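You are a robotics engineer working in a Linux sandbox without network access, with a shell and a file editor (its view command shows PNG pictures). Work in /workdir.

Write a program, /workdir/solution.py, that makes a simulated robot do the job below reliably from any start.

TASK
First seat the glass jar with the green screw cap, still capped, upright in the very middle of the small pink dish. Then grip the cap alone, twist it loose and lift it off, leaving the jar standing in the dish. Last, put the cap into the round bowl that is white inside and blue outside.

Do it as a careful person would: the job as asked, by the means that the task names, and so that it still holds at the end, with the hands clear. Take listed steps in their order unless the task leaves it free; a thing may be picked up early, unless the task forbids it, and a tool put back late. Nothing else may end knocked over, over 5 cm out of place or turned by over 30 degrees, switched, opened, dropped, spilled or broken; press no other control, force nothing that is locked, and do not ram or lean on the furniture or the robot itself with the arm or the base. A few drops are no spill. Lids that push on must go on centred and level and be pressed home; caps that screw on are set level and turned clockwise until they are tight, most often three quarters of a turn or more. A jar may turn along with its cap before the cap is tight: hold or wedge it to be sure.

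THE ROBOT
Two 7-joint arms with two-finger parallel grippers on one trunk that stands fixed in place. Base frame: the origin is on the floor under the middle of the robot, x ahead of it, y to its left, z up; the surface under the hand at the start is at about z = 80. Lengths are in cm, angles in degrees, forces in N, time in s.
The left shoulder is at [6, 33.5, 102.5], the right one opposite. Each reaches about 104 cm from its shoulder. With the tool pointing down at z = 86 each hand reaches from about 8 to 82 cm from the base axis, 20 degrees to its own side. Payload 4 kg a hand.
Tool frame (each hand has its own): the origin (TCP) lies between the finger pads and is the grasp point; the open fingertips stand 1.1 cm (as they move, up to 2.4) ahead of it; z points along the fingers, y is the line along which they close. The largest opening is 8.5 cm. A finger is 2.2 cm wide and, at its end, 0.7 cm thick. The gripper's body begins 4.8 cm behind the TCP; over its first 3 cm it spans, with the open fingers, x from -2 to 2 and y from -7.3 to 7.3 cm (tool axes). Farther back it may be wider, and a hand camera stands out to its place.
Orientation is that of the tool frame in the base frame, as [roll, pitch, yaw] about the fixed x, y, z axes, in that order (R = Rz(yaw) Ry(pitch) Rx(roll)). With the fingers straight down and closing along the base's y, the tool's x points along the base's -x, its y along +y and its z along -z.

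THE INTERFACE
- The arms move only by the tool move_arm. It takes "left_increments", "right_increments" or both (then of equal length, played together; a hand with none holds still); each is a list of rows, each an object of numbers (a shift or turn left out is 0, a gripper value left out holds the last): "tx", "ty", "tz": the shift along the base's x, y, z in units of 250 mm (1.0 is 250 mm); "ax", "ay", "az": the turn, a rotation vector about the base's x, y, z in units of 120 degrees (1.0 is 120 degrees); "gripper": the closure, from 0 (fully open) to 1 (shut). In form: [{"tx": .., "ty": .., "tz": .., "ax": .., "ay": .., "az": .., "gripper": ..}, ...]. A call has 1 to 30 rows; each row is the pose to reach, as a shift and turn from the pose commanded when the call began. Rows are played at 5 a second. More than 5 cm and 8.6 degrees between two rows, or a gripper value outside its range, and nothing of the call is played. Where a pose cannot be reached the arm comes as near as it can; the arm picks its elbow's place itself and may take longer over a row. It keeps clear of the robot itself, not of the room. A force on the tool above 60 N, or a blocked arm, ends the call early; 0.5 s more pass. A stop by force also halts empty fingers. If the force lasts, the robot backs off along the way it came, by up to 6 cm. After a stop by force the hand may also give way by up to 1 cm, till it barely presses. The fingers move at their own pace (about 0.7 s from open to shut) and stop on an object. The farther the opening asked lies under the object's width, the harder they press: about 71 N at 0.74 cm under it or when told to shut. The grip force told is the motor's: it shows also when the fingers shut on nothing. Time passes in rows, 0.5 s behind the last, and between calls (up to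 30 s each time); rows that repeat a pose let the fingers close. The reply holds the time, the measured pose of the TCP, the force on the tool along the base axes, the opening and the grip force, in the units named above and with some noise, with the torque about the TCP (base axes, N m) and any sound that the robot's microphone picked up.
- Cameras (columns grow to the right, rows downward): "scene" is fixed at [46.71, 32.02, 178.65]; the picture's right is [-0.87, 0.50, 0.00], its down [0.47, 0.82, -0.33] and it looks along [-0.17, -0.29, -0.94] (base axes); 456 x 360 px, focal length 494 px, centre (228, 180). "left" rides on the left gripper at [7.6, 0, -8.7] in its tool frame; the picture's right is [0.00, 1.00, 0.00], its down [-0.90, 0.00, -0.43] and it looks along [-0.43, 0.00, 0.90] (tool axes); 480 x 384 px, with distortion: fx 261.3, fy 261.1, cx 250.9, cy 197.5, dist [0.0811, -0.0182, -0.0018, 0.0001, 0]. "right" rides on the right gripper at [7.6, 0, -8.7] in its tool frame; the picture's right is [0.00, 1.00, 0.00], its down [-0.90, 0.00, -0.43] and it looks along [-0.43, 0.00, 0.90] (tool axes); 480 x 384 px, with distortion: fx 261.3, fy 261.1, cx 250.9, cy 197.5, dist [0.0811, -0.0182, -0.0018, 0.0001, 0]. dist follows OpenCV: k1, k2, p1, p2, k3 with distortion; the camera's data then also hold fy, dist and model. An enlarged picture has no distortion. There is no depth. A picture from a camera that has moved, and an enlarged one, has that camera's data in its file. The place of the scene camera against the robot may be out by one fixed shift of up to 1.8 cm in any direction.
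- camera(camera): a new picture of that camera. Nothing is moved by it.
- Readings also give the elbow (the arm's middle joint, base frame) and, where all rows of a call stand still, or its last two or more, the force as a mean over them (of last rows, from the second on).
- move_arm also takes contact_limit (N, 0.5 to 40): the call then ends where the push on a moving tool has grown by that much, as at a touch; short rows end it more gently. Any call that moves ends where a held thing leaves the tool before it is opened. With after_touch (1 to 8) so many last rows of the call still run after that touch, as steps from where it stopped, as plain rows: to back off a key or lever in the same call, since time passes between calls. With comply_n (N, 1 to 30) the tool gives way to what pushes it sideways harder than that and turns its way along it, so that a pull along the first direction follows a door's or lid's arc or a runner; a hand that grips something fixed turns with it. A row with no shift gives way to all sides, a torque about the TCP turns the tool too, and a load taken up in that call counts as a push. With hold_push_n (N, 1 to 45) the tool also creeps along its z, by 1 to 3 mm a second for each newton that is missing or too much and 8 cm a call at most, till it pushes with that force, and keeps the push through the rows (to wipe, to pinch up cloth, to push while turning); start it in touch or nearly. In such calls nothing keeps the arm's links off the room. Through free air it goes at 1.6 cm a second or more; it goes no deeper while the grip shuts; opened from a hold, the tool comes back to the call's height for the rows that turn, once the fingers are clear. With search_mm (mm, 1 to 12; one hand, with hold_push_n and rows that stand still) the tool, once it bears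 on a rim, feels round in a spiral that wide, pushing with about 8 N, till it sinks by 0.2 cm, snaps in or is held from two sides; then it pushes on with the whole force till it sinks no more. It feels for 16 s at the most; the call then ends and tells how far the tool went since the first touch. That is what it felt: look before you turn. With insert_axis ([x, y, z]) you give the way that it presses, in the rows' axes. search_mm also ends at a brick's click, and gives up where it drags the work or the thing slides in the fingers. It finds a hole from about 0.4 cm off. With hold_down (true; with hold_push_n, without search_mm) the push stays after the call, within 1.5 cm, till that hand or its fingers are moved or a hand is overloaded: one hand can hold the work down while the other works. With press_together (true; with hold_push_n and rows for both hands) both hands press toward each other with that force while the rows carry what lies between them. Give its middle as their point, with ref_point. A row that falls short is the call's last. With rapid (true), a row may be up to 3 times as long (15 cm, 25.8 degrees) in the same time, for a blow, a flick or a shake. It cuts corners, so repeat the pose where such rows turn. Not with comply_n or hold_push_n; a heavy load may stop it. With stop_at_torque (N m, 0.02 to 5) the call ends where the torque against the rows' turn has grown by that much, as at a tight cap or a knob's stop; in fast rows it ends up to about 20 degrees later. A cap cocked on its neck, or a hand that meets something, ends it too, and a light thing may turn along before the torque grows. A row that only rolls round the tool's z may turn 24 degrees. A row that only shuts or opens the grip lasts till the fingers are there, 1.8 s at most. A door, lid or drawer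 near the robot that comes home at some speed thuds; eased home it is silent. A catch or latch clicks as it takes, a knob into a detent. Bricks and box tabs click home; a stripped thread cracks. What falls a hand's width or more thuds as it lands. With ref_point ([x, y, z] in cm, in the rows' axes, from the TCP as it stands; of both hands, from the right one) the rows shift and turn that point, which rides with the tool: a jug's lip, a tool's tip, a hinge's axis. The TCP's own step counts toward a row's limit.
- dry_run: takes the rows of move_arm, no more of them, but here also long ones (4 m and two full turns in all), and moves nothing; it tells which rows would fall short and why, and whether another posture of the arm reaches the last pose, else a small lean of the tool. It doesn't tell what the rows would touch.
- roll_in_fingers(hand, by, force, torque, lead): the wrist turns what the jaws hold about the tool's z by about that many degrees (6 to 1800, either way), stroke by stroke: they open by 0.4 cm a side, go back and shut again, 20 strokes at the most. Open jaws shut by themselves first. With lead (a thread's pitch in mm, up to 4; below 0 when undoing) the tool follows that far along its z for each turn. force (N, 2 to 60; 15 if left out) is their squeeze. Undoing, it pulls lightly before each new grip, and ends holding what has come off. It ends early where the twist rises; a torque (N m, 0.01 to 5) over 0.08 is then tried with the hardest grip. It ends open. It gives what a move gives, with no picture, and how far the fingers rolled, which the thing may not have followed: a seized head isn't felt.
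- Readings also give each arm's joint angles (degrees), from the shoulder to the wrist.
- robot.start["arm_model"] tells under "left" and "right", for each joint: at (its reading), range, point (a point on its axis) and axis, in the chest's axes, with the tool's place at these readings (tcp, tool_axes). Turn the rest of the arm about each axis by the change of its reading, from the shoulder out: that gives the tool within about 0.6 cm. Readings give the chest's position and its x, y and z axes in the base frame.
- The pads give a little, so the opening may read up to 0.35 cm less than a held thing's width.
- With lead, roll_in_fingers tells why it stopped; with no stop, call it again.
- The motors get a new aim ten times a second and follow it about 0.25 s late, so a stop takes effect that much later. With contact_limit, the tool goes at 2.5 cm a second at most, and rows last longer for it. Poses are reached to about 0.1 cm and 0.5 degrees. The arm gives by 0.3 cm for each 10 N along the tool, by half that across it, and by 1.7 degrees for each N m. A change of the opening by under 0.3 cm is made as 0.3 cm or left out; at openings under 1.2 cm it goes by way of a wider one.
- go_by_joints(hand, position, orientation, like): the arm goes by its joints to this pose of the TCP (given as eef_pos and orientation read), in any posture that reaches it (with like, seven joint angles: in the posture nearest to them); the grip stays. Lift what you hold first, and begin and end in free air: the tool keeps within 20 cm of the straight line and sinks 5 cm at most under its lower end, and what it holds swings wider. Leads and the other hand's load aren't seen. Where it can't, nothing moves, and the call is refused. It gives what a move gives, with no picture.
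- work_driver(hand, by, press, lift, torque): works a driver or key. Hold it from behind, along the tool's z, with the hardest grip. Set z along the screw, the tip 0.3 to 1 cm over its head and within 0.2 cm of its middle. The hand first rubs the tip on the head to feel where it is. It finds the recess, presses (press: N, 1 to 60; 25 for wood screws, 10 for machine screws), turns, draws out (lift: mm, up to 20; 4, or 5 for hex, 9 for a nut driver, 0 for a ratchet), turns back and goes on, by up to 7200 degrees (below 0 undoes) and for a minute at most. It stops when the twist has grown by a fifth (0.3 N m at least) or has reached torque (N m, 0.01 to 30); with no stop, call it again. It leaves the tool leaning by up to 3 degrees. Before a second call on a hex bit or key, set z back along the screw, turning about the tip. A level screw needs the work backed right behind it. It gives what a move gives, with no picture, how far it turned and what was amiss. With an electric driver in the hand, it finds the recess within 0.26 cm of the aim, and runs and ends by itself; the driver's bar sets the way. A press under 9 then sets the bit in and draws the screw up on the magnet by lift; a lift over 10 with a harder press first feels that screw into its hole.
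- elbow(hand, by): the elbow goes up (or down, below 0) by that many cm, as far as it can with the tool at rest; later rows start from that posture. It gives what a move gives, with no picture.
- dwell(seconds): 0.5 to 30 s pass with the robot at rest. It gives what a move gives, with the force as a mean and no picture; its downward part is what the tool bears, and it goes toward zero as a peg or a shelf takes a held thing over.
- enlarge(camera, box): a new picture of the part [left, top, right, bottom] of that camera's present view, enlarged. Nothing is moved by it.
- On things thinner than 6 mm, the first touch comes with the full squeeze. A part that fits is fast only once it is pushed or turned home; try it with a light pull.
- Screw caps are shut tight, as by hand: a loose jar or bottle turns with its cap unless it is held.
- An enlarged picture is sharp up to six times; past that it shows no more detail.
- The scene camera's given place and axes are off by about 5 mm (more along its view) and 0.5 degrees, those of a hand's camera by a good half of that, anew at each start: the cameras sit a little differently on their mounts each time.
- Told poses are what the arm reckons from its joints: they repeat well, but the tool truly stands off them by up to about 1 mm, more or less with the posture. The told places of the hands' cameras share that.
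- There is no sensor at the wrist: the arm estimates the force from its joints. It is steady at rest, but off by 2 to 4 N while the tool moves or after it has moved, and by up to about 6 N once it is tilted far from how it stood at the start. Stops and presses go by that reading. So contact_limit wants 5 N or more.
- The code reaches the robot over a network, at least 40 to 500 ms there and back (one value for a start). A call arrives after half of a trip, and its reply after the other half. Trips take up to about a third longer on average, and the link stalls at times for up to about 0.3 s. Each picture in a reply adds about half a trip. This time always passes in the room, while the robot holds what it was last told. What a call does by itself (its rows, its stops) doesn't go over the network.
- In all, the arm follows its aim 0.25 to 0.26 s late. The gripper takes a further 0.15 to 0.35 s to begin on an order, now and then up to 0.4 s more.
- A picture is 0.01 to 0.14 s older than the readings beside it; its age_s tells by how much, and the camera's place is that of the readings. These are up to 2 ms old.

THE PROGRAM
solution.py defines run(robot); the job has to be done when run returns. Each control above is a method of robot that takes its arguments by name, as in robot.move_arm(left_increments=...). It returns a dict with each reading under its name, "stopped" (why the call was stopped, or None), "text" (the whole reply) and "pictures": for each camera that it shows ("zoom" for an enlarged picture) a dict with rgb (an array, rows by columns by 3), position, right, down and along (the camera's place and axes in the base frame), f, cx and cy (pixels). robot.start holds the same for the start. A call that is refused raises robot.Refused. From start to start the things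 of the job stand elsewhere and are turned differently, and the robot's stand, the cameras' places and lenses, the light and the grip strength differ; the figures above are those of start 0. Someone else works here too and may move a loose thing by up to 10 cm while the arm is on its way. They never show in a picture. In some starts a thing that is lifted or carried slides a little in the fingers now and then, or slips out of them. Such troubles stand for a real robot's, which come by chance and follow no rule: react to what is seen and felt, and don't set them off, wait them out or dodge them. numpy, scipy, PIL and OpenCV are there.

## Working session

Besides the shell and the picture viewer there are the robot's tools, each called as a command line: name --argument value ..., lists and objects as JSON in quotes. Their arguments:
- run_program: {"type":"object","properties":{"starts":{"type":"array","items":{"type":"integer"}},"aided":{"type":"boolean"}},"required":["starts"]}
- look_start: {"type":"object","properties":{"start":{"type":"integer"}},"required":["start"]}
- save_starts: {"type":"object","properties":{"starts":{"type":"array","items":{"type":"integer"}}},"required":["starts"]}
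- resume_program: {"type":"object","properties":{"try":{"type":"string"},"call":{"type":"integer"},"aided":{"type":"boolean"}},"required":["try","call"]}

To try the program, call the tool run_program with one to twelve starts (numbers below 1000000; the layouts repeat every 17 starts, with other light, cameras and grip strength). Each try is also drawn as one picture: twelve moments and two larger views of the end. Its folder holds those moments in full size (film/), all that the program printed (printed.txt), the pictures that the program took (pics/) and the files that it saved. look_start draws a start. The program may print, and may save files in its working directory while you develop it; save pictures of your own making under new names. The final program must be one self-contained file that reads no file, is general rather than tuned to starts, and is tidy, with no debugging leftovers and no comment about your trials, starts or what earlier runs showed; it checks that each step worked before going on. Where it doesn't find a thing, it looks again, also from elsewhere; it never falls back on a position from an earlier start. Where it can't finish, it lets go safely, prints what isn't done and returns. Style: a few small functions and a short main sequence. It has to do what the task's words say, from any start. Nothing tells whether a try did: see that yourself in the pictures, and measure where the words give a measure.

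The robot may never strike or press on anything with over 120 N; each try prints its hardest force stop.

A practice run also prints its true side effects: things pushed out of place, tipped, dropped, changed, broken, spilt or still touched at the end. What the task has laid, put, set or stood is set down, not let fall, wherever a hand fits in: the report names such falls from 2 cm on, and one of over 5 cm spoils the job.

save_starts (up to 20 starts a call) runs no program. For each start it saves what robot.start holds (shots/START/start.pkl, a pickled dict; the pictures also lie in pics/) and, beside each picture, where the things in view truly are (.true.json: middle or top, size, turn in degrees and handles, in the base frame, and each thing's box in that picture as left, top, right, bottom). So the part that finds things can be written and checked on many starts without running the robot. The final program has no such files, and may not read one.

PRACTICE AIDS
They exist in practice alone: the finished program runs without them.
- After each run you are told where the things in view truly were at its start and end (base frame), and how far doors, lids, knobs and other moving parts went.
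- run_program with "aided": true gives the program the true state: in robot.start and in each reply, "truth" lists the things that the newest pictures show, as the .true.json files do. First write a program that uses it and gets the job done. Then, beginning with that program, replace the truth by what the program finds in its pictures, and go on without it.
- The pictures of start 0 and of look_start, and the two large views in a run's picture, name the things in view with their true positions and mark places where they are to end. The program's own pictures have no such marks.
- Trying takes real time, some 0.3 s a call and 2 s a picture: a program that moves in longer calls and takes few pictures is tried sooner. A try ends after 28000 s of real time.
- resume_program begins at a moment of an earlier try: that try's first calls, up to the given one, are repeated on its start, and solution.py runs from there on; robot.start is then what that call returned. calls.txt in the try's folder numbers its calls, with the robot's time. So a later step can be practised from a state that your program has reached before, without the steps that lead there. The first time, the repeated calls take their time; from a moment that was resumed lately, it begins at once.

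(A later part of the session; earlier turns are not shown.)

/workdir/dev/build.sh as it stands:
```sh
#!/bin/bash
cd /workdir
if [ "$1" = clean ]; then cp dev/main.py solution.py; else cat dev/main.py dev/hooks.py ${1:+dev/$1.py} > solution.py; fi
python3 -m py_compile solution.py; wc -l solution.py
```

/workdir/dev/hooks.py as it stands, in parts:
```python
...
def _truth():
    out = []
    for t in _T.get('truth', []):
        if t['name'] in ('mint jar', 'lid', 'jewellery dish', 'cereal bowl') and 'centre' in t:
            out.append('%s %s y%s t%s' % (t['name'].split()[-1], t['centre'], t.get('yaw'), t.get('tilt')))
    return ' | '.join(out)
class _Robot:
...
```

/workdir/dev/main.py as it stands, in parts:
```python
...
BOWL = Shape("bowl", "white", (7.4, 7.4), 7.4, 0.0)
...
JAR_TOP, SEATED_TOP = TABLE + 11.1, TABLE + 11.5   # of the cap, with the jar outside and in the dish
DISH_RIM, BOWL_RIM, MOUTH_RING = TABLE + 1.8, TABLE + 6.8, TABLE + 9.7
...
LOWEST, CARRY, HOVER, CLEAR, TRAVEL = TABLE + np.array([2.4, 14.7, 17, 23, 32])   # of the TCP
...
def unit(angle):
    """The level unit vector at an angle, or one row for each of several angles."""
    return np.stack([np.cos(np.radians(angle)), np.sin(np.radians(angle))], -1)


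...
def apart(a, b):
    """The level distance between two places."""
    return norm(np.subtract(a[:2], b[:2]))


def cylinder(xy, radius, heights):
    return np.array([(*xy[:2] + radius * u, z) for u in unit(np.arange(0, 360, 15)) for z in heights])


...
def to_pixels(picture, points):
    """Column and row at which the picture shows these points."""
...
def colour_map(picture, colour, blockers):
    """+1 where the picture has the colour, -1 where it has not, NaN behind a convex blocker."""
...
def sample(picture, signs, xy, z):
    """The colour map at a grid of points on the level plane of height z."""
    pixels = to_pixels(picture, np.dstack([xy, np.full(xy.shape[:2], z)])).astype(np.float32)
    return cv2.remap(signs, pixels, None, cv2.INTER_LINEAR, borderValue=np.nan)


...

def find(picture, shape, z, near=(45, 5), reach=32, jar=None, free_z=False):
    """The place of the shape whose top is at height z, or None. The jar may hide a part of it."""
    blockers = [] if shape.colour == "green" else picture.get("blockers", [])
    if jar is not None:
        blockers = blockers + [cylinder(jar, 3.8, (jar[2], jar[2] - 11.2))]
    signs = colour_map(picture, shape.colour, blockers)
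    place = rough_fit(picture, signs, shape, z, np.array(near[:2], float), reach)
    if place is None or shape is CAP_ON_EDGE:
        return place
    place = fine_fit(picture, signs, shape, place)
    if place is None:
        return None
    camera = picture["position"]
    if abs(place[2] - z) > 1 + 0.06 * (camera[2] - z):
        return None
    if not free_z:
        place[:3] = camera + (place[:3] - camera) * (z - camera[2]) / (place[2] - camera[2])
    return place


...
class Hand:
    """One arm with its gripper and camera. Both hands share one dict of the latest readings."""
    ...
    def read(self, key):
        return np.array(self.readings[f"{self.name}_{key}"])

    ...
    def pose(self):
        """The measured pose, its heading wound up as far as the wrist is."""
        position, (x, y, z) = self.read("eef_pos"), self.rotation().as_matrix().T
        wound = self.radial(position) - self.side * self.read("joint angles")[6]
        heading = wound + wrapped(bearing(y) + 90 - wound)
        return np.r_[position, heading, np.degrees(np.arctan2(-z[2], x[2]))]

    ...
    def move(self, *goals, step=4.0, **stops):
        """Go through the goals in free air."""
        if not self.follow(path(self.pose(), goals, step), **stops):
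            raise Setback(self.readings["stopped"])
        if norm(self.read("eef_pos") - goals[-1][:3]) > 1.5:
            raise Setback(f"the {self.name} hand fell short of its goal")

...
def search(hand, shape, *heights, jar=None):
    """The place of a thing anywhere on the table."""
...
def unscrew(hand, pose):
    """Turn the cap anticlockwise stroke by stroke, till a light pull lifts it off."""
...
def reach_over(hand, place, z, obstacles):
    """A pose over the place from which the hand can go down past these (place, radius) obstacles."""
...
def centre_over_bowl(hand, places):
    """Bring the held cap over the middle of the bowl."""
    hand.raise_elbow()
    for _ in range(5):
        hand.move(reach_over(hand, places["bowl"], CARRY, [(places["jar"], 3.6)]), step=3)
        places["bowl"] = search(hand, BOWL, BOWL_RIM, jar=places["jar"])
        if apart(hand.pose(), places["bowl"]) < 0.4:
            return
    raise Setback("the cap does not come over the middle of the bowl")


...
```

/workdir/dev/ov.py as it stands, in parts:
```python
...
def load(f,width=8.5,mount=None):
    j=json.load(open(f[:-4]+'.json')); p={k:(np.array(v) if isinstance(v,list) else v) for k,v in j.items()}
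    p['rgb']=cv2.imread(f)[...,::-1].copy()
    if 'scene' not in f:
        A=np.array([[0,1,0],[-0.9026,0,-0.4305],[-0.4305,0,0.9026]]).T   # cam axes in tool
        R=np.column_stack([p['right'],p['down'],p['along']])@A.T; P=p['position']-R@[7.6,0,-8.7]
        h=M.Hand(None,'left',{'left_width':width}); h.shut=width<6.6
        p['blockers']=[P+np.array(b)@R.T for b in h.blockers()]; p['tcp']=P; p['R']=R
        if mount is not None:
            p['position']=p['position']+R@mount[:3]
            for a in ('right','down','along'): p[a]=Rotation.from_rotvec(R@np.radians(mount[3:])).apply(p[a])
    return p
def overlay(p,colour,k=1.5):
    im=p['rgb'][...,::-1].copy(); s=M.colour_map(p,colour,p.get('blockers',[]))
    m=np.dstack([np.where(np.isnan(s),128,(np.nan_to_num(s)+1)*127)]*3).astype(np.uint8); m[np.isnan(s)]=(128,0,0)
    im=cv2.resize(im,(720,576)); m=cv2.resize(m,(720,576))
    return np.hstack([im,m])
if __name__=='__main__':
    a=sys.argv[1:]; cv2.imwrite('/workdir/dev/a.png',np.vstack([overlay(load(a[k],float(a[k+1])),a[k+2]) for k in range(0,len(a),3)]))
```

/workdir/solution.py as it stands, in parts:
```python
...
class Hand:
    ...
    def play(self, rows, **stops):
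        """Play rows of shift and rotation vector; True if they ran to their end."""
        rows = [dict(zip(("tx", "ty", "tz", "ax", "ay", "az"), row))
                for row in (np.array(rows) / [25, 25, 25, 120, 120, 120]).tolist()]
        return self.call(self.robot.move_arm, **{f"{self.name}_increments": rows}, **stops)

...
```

View /workdir/runs/036_start1017/film.png

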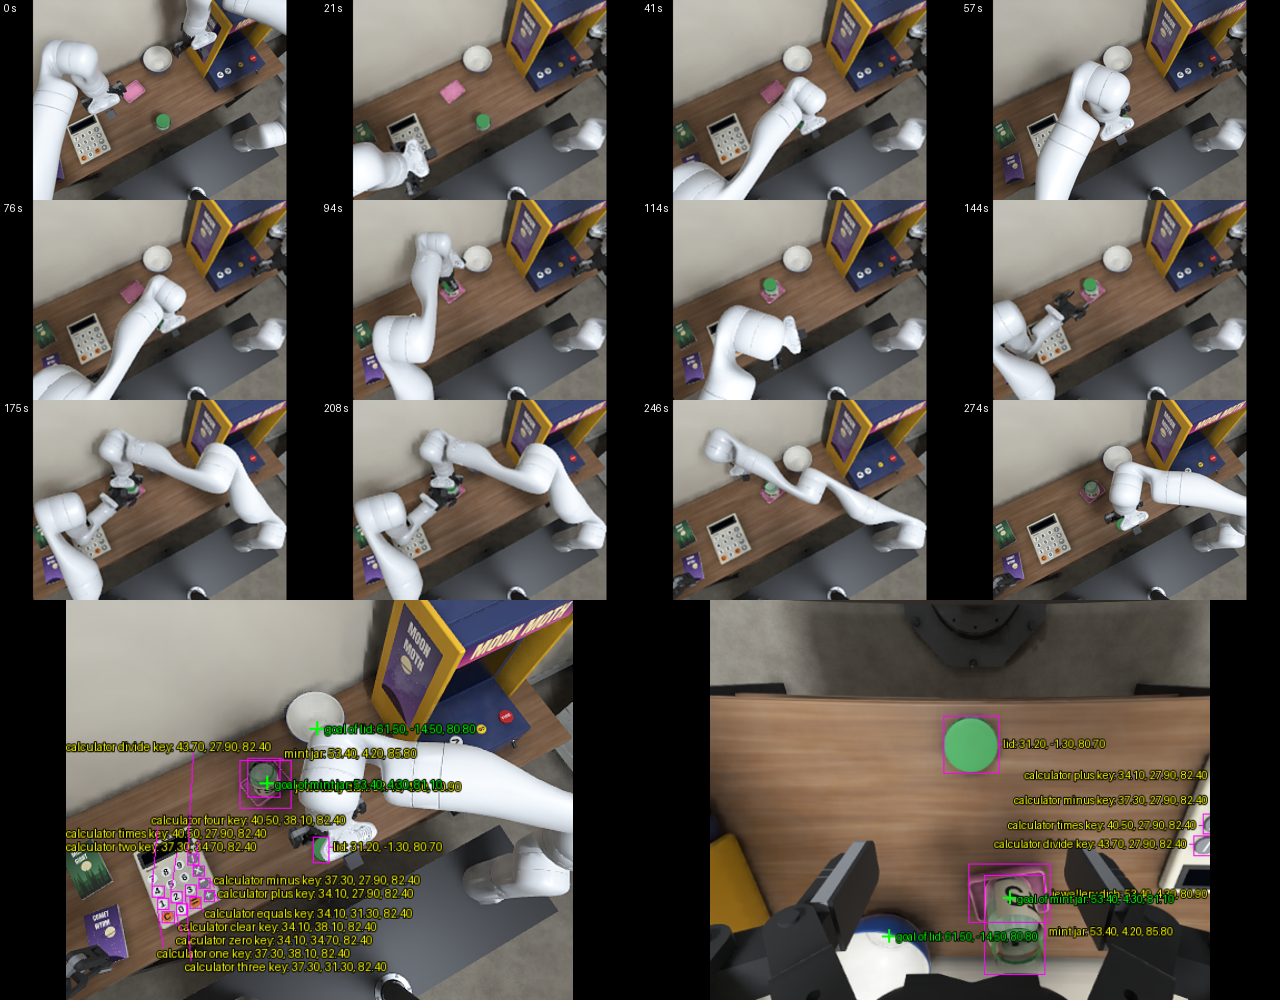

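View /workdir/runs/036_start1014/film.png

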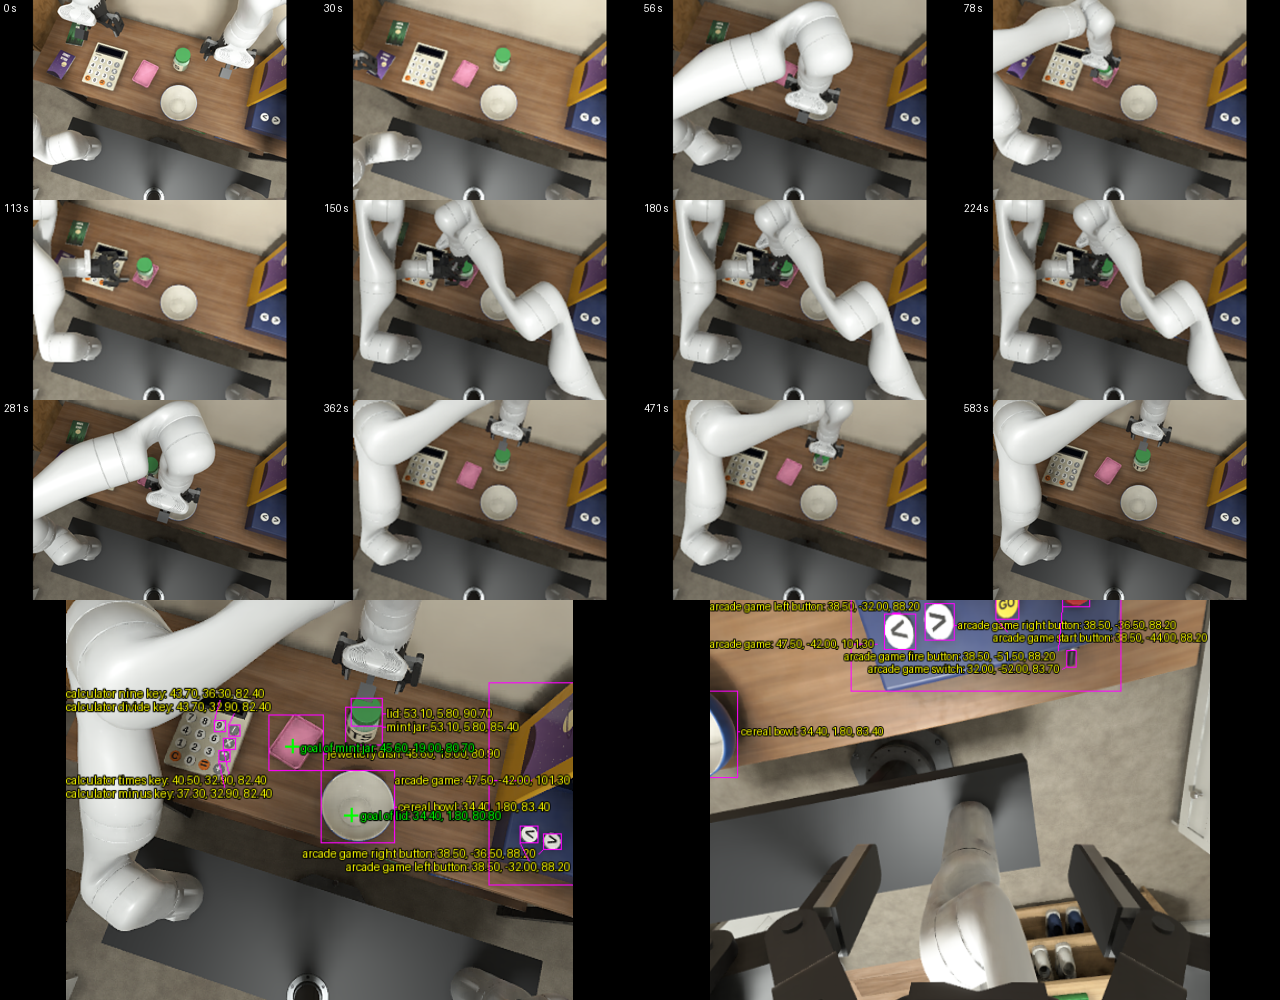

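```bash
cd /workdir; cp solution.py dev/solution_036.py; echo 1017; sed -n '98,130p' runs/036_start1017/calls.txt | sed 's/ s / /; s/move_arm/m/' | tr '\n' ';'; echo; echo 1014; sed -n '56,135p' runs/036_start1014/calls.txt | sed 's/ s / /; s/move_arm/m/' | tr '\n' ';'; echo; sed -n '/^PUT_CAP/,/^CHECK_JAR/p' runs/025_start14/log.txt | grep -E "move|elbo" | sed 's/ Tz [-0-9.]*//' | cut -c1-170
```

```text
1017
98 203.9 m;99 205.9 m;100 208.4 m;101 209.8 m;102 212.1 m;103 214.0 m;104 215.3 m;105 217.9 m;106 219.8 m;107 224.2 m;108 231.0 go_by_joints;109 231.9 m;110 233.0 elbow;111 236.8 m;112 237.8 elbow;113 239.7 m;114 240.7 elbow;115 242.7 m;116 243.7 elbow;117 245.7 m;118 246.8 elbow;119 248.8 m;120 249.8 elbow;121 252.1 m;122 253.0 m;123 254.5 m;124 258.2 m;125 259.9 m;126 264.6 m;127 268.4 m;128 269.9 m;129 272.9 m;130 274.0 m;
1014
56 104.9 camera;57 113.1 m;58 113.1 camera;59 116.9 m;60 118.7 m;61 123.3 m;62 127.1 m;63 127.9 elbow;64 128.0 camera;65 129.2 m;66 134.1 m;67 135.7 m;68 137.5 m;69 141.2 m;70 142.4 m;71 143.3 m;72 145.5 m;73 147.9 m;74 149.7 m;75 152.1 m;76 153.2 m;77 154.2 m;78 155.7 m;79 158.1 m;80 159.9 m;81 162.3 m;82 163.4 m;83 164.4 m;84 166.4 m;85 168.7 m;86 170.6 m;87 172.9 m;88 174.1 m;89 175.0 m;90 177.0 m;91 179.6 m;92 181.5 m;93 183.8 m;94 185.0 m;95 185.9 m;96 187.9 m;97 190.3 m;98 192.1 m;99 194.5 m;100 195.6 m;101 196.6 m;102 199.2 m;103 201.6 m;104 203.2 m;105 205.6 m;106 206.7 m;107 207.7 m;108 210.1 m;109 212.5 m;110 214.3 m;111 216.7 m;112 218.0 m;113 219.0 m;114 221.4 m;115 223.9 m;116 225.9 m;117 229.0 m;118 230.1 m;119 231.1 m;120 232.4 m;121 235.4 m;122 237.2 m;123 239.7 m;124 241.4 m;125 242.6 m;126 243.7 m;127 246.1 m;128 247.6 m;129 251.9 m;130 258.6 go_by_joints;131 259.3 m;132 263.7 m;133 265.1 go_by_joints;134 268.6 m;135 269.6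 m;
  #101 elbo r 0 t 204.5 [53.36, 4.42, 95.78] [-179.9, -0.2, 113.8] F [-1.3, 0.7, -0.3] w 6.12 q [42, 44, 10, 56, -7, 80, 80] e [28, -13, 132]  
  #102 move r 15 t 208.0 [60.71, -14.45, 94.68] [179.7, 7.7, 160.1] F [-2.3, 0.0, 1.1] w 6.12 q [22, 36, 2, 74, 4, 64, 138] e [29, -24, 136]  
  #104 move r 1 t 209.0 [61.69, -14.51, 94.68] [-179.7, 8.7, 160.2] F [-1.9, -0.2, -0.4] w 6.12 q [22, 37, 2, 72, 5, 64, 137] e [30, -24, 136]  
  #106 move r 20 t 213.7 [61.62, -14.57, 87.7] [179.8, 8.7, 160.1] F [0.4, -0.7, 1.9] w 6.12 q [23, 41, 3, 79, 4, 53, 137] e [32, -23, 134]  
  #107 move r 13 t 216.9 [61.75, -14.47, 83.29] [-179.8, 8.7, 160.2] F [0.6, 0.1, 1.3] w 6.12 q [23, 45, 3, 81, 5, 48, 136] e [34, -22, 132]  
  #108 move r 1 t 218.0 [61.76, -14.51, 83.31] [-179.8, 8.8, 160.2] F [0.3, -1.0, 2.1] w 6.77 q [23, 45, 3, 81, 5, 48, 136] e [34, -22, 132]  
  #109 move r 10 t 220.6 [61.67, -14.54, 102.97] [180.0, 8.9, 160.2] F [-0.9, -2.3, -0.3] w 6.8 q [23, 34, 2, 62, 4, 77, 139] e [28, -24, 137]  
  #110 move r 1 t 222.0 [61.68, -14.54, 103.0] [180.0, 8.9, 160.2] F [-0.8, -2.0, -0.5] w 8.48 q [23, 34, 2, 62, 4, 77, 139] e [28, -24, 137]  
```

```bash
cd /workdir/dev; python3 - <<'E'
import ov, main as M, numpy as np, glob, cv2
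np.set_printoptions(precision=2,suppress=True)
bad=None
for f in sorted(glob.glob('/workdir/runs/036_start1017/pics/*.png')):
    k=int(f.split('/')[-1][:3])
    if k<25 or k>100: continue
    p=ov.load(f); b=M.find(p,M.BOWL,86.8)
    if b is not None: print(f.split('/')[-1],b, p.get('tcp'))
    if b is not None and M.apart(b,(61.5,-14.5))>4: bad=(p,b)
p,b=bad
px=M.to_pixels(p,M.cylinder(b,7.4,(86.8,)))
for u in px: cv2.circle(p['rgb'],tuple(int(x) for x in u),2,(255,0,0),-1)
cv2.imwrite('a.png',cv2.resize(ov.overlay(p,'white'),None,fx=.7,fy=.7))
E
```

```text
039_left.png [71.59  7.94 86.8  -0.  ] [ 41.99  -5.11 111.92]
088_left.png [ 61.6  -14.87  86.8   -0.  ] [ 47.92  16.7  106.77]
098_right.png [ 61.2  -14.05  86.8    0.  ] [ 53.3    4.29 102.98]
```

View /workdir/dev/a.png

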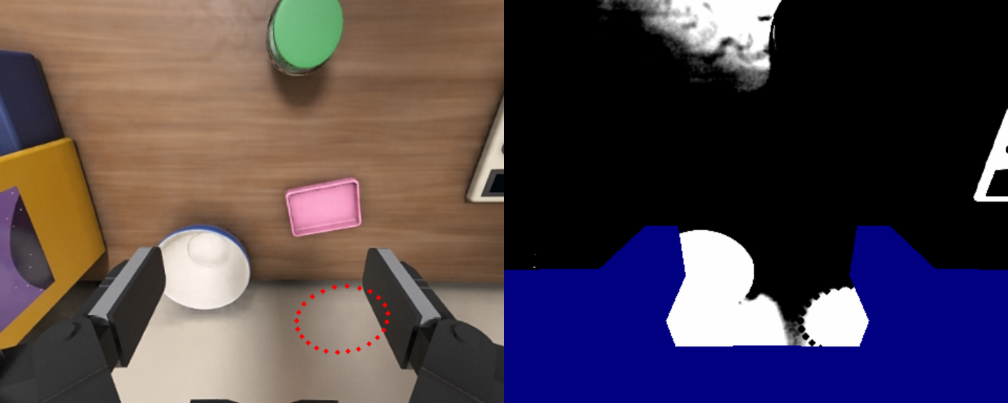

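```bash
cd /workdir/dev; nproc; cat > ev9.py <<'E'
import os; os.environ['OMP_NUM_THREADS']=os.environ['OPENBLAS_NUM_THREADS']='1'
import ov, main as M, numpy as np, glob, cv2, re, pickle, sys
from multiprocessing import Pool
cv2.setNumThreads(1)
BOWLS={}
for r in sorted(glob.glob('/workdir/runs/0[12][089]_start*')):
    try: m=re.search(r'bowl \[([-\d.]+), ([-\d.]+), 83',open(r+'/log.txt').read())
    except FileNotFoundError: continue
    if m: BOWLS.setdefault(int(r.split('start')[1])%17,(float(m[1]),float(m[2])))
def feats(p,b):
    rgb=cv2.GaussianBlur(p['rgb'].astype(np.float32),(0,0),0.7)+4; L=np.log(rgb)
    signs=M.colour_map(p,'white',p.get('blockers',[]))
    pixel=np.linalg.norm(p['position']-b[:3])/p['f']; u=M.unit(np.arange(0,360,3.))
    xy=b[:2]+u[:,None]*(7.4+np.array([-1,1])*(0.15+2*pixel))[None,:,None]
    s=M.sample(p,signs,xy,b[2]); l=M.sample(p,np.ascontiguousarray(L[...,2]),xy,b[2])
    sharp=int(((s[:,0]>0)&(s[:,1]<0)&(l[:,0]-l[:,1]>0.3)).sum())
    hull=np.zeros(signs.shape,np.uint8); cv2.fillConvexPoly(hull,cv2.convexHull(M.to_pixels(p,M.cylinder(b,8,(86.8,84))).astype(np.int32)),1)
    blue=((L[...,2]-L[...,0]>0.15)&(L[...,2]>L[...,1])&(hull>0)).sum()*pixel**2
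    return sharp,round(float(blue),1)
def one(f):
    lay=int(re.search(r'start(\d+)',f)[1])%17
    p=ov.load(f); b=M.find(p,M.BOWL,86.8)
    if b is None: return None
    return f,round(M.apart(b,BOWLS[lay]),1),feats(p,b),b
if __name__=='__main__':
    F=[f for r in ('018','019','020','025','026','036') for f in sorted(glob.glob('/workdir/runs/%s_*/pics/*.png'%r))]
    R=[r for r in Pool().map(one,F,8) if r]
    pickle.dump(R,open('ev9.pkl','wb'))
    T=np.array([r[2] for r in R if r[1]<3]); print(len(BOWLS),len(F),'true',len(T),'sharp pct',np.percentile(T[:,0],[0,1,5,25,50]),'blue pct',np.percentile(T[:,1],[0,5,10,25,50]))
    for r in R:
        if r[1]>=3: print(r[0][14:],r[1],r[2],r[3].round(1))
E
time python3 ev9.py
```

```text
2
17 1380 true 533 sharp pct [ 0.    4.32 32.   67.   92.  ] blue pct [0.  0.  0.  1.  6.1]
036_start1013/pics/030_left.png 15.8 (0, 0.0) [71.2 -7.6 86.8 -0. ]
036_start1013/pics/045_left.png 16.0 (0, 0.0) [71.3 -7.5 86.8 -0. ]
036_start1017/pics/039_left.png 24.6 (4, 0.0) [71.6  7.9 86.8 -0. ]
real	0m29.276s
user	0m48.622s
sys	0m7.868s
```

```bash
cd /workdir; python3 - <<'E'
p='dev/main.py'; s=open(p).read()
def rep(a,b):
    global s
    assert s.count(a)==1,(s.count(a),a); s=s.replace(a,b)
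rep('''def find(picture, shape, z,''','''def has_crisp_rim(picture, bowl):
    """Whether the brightness drops sharply at the rim, as it does not round a patch of light on the wall."""
    step = 0.15 + 2 * norm(picture["position"] - bowl[:3]) / picture["f"]
    rings = bowl[:2] + np.multiply.outer(BOWL.corner + np.array([-step, step]), unit(np.arange(0, 360, 3)))
    inside, outside = sample(picture, np.log(picture["rgb"][..., 2] + np.float32(4)), rings, bowl[2])
    return (inside - outside > 0.3).sum() >= 26


def find(picture, shape, z,''')
rep('''    if place is None:
        return None
    camera = picture["position"]
''','''    if place is None or (shape is BOWL and not has_crisp_rim(picture, place)):
        return None
    camera = picture["position"]
''')
rep('''        hand.move(reach_over(hand, places["bowl"], CARRY, [(places["jar"], 3.6)]), step=3)
        places["bowl"] = search(hand, BOWL, BOWL_RIM, jar=places["jar"])
''','''        try:
            hand.move(reach_over(hand, places["bowl"], CARRY, [(places["jar"], 3.6)]), step=3)
        finally:   # also after a stop, so that the next try does not go the same way blindly
            places["bowl"] = search(hand, BOWL, BOWL_RIM, jar=places["jar"])
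''')
open(p,'w').write(s)
E
cd dev; python3 - <<'E'
import pickle,ov,main as M,numpy as np
R=pickle.load(open('ev9.pkl','rb')); lost=[]
for f,d,ft,b in R:
    p=ov.load(f); ok=M.find(p,M.BOWL,86.8) is not None
    if d>=3: print('false',f[14:],ok)
    elif not ok: lost.append((f[14:].replace('/pics',''),d,ft[0]))
print(len(R),lost)
E
cd ..; cat > dev/stage5.py <<'E'

def run(robot):
    robot = _Robot(robot); readings = dict(robot.start); hand = Hand(robot, 'right', readings)
    n = hand.nudge
    def nudge(up, turn, rows, **k):
        r = n(up, turn, rows, **k)
        T = readings['right_torque'][2]; F = readings['right_force'][2]
        if turn or up > 0:
            robot.camera(camera='right')
            print(up, turn, 'z', hand.pose()[2], 'Fz', F, 'Tz', T, 'w', readings['right_width'], readings['left_width'], readings['left_grip_force'], r, ' '.join(_truth().split('|')[:2]))
        return r
    hand.nudge = nudge
    try: unscrew(hand, np.r_[hand.pose()[:2], SEATED_TOP + 0.5, hand.pose()[3], 90])
    except Setback as e: print(e, readings['right_width'])
E
dev/build.sh stage5
```

```text
false 036_start1013/pics/030_left.png False
false 036_start1013/pics/045_left.png False
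false 036_start1017/pics/039_left.png False
536 []
861 solution.py
```

resume_program --try "036_start1014" --call 66 --aided true

```text
start 1014: the program ran to its end; ended at 177 s after 34 calls; force stops 0; side effects: mint jar is still touched; mint jar/cap is still touched; picture: runs/037_start1014/film.png
truly, at the start (base frame, cm): mint jar middle [53.2, 5.8, 85.4], turned 174.0 degrees; jewellery dish top [44.0, 19.6, 80.3], turned -10.0 degrees; lid middle [53.2, 5.8, 90.4], turned 174.0 degrees; cereal bowl top [34.4, 1.8, 80.8], turned 20.0 degrees; calculator divide key middle [43.7, 32.9, 82.4], slid to -0.0 (shut 0.0, open 0.2); calculator times key middle [40.5, 32.9, 82.4], slid to -0.0 (shut 0.0, open 0.2); calculator nine key middle [43.7, 36.3, 82.4], slid to -0.0 (shut 0.0, open 0.2); calculator six key middle [40.5, 36.3, 82.4], slid to -0.0 (shut 0.0, open 0.2); calculator minus key middle [37.3, 32.9, 82.4], slid to -0.0 (shut 0.0, open 0.2); calculator eight key middle [43.7, 39.7, 82.4], slid to -0.0 (shut 0.0, open 0.2); calculator three key middle [37.3, 36.3, 82.4], slid to -0.0 (shut 0.0, open 0.2); calculator five key middle [40.5, 39.7, 82.4], slid to -0.0 (shut 0.0, open 0.2); cereal bowl middle [34.4, 1.8, 83.4], turned 20.0 degrees; calculator plus key middle [34.1, 32.9, 82.4], slid to -0.0 (shut 0.0, open 0.2); calculator middle [42.0, 38.0, 81.1], turned -90.0 degrees; calculator two key middle [37.3, 39.7, 82.4], slid to -0.0 (shut 0.0, open 0.2)
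truly, at the end (base frame, cm): mint jar middle [44.1, 19.4, 85.8], turned 173.0 degrees; jewellery dish top [43.9, 19.3, 80.3], turned -11.0 degrees; lid middle [44.0, 19.4, 95.2], turned 64.0 degrees; cereal bowl top [34.4, 1.8, 80.8], turned 20.0 degrees; jewellery dish middle [43.9, 19.3, 80.9], turned -11.0 degrees; calculator divide key middle [43.7, 32.9, 82.4], slid to -0.0 (shut 0.0, open 0.2); calculator times key middle [40.5, 32.9, 82.4], slid to -0.0 (shut 0.0, open 0.2); calculator minus key middle [37.3, 32.9, 82.4], slid to -0.0 (shut 0.0, open 0.2); calculator plus key middle [34.1, 32.9, 82.4], slid to -0.0 (shut 0.0, open 0.2); calculator nine key middle [43.7, 36.3, 82.4], slid to -0.0 (shut 0.0, open 0.2); calculator six key middle [40.5, 36.3, 82.4], slid to -0.0 (shut 0.0, open 0.2); calculator three key middle [37.3, 36.3, 82.4], slid to -0.0 (shut 0.0, open 0.2); calculator middle [42.0, 38.0, 81.1], turned -90.0 degrees; calculator equals key middle [34.1, 36.3, 82.4], slid to -0.0 (shut 0.0, open 0.2); calculator eight key middle [43.7, 39.7, 82.4], slid to -0.0 (shut 0.0, open 0.2); calculator five key middle [40.5, 39.7, 82.4], slid to -0.0 (shut 0.0, open 0.2)
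truly, parts that move: calculator divide key slides from 0 (shut) to 2 (open) mm: -0 at the start, -0 to -0 on the way, -0 at the end; calculator times key slides from 0 (shut) to 2 (open) mm: -0 at the start, -0 to -0 on the way, -0 at the end; calculator nine key slides from 0 (shut) to 2 (open) mm: -0 at the start, -0 to -0 on the way, -0 at the end; calculator six key slides from 0 (shut) to 2 (open) mm: -0 at the start, -0 to -0 on the way, -0 at the end; calculator minus key slides from 0 (shut) to 2 (open) mm: -0 at the start, -0 to -0 on the way, -0 at the end; calculator eight key slides from 0 (shut) to 2 (open) mm: -0 at the start, -0 to -0 on the way, -0 at the end; calculator three key slides from 0 (shut) to 2 (open) mm: -0 at the start, -0 to -0 on the way, -0 at the end; calculator five key slides from 0 (shut) to 2 (open) mm: -0 at the start, -0 to -0 on the way, -0 at the end
0.05 72 z 92.17 Fz 3.9 Tz 0.06 w 6.09 7.17 55.8 True jar [44.1, 19.4, 85.8] y173.0 t0   lid [44.1, 19.4, 90.9] y-115.0 t0 
0.6 0 z 92.25 Fz -9.3 Tz 0.08 w 6.09 7.17 55.6 True jar [44.1, 19.3, 85.9] y173.0 t0   lid [44.1, 19.3, 91.0] y-115.0 t0 
0.05 72 z 92.22 Fz 4.3 Tz -0.01 w 6.12 7.17 55.9 True jar [44.1, 19.3, 85.8] y173.0 t0   lid [44.1, 19.3, 91.0] y-43.0 t0 
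0.6 0 z 92.23 Fz -6.1 Tz 0.11 w 6.12 7.17 55.1 True jar [44.1, 19.3, 85.8] y173.0 t0   lid [44.1, 19.3, 91.0] y-43.0 t0 
0.05 72 z 92.19 Fz 0.3 Tz 0.21 w 6.09 7.17 55.9 True jar [44.1, 19.3, 85.8] y173.0 t0   lid [44.1, 19.3, 91.0] y29.0 t0 
0.6 0 z 92.21 Fz -6.7 Tz 0.0 w 6.09 7.17 55.9 True jar [44.1, 19.3, 85.8] y173.0 t0   lid [44.1, 19.3, 91.1] y29.0 t0 
0.05 72 z 92.25 Fz 4.4 Tz 0.12 w 6.03 7.17 55.5 True jar [44.1, 19.4, 85.8] y173.0 t0   lid [44.1, 19.4, 91.1] y101.0 t0 
0.6 0 z 92.76 Fz -0.4 Tz 0.04 w 6.03 7.17 54.9 True jar [44.1, 19.4, 85.8] y173.0 t0   lid [44.0, 19.3, 91.6] y101.0 t0 
3 0 z 95.79 Fz 0.7 Tz 0.01 w 6.03 7.17 55.3 True jar [44.1, 19.4, 85.8] y173.0 t0   lid [44.0, 19.4, 95.0] y100.0 t1 
0 -36 z 95.77 Fz 0.2 Tz 0.11 w 6.0 7.17 55.8 True jar [44.1, 19.4, 85.8] y173.0 t0   lid [44.0, 19.4, 95.3] y64.0 t1
```

```bash
cd /workdir; dev/build.sh clean
```

```text
795 solution.py
```

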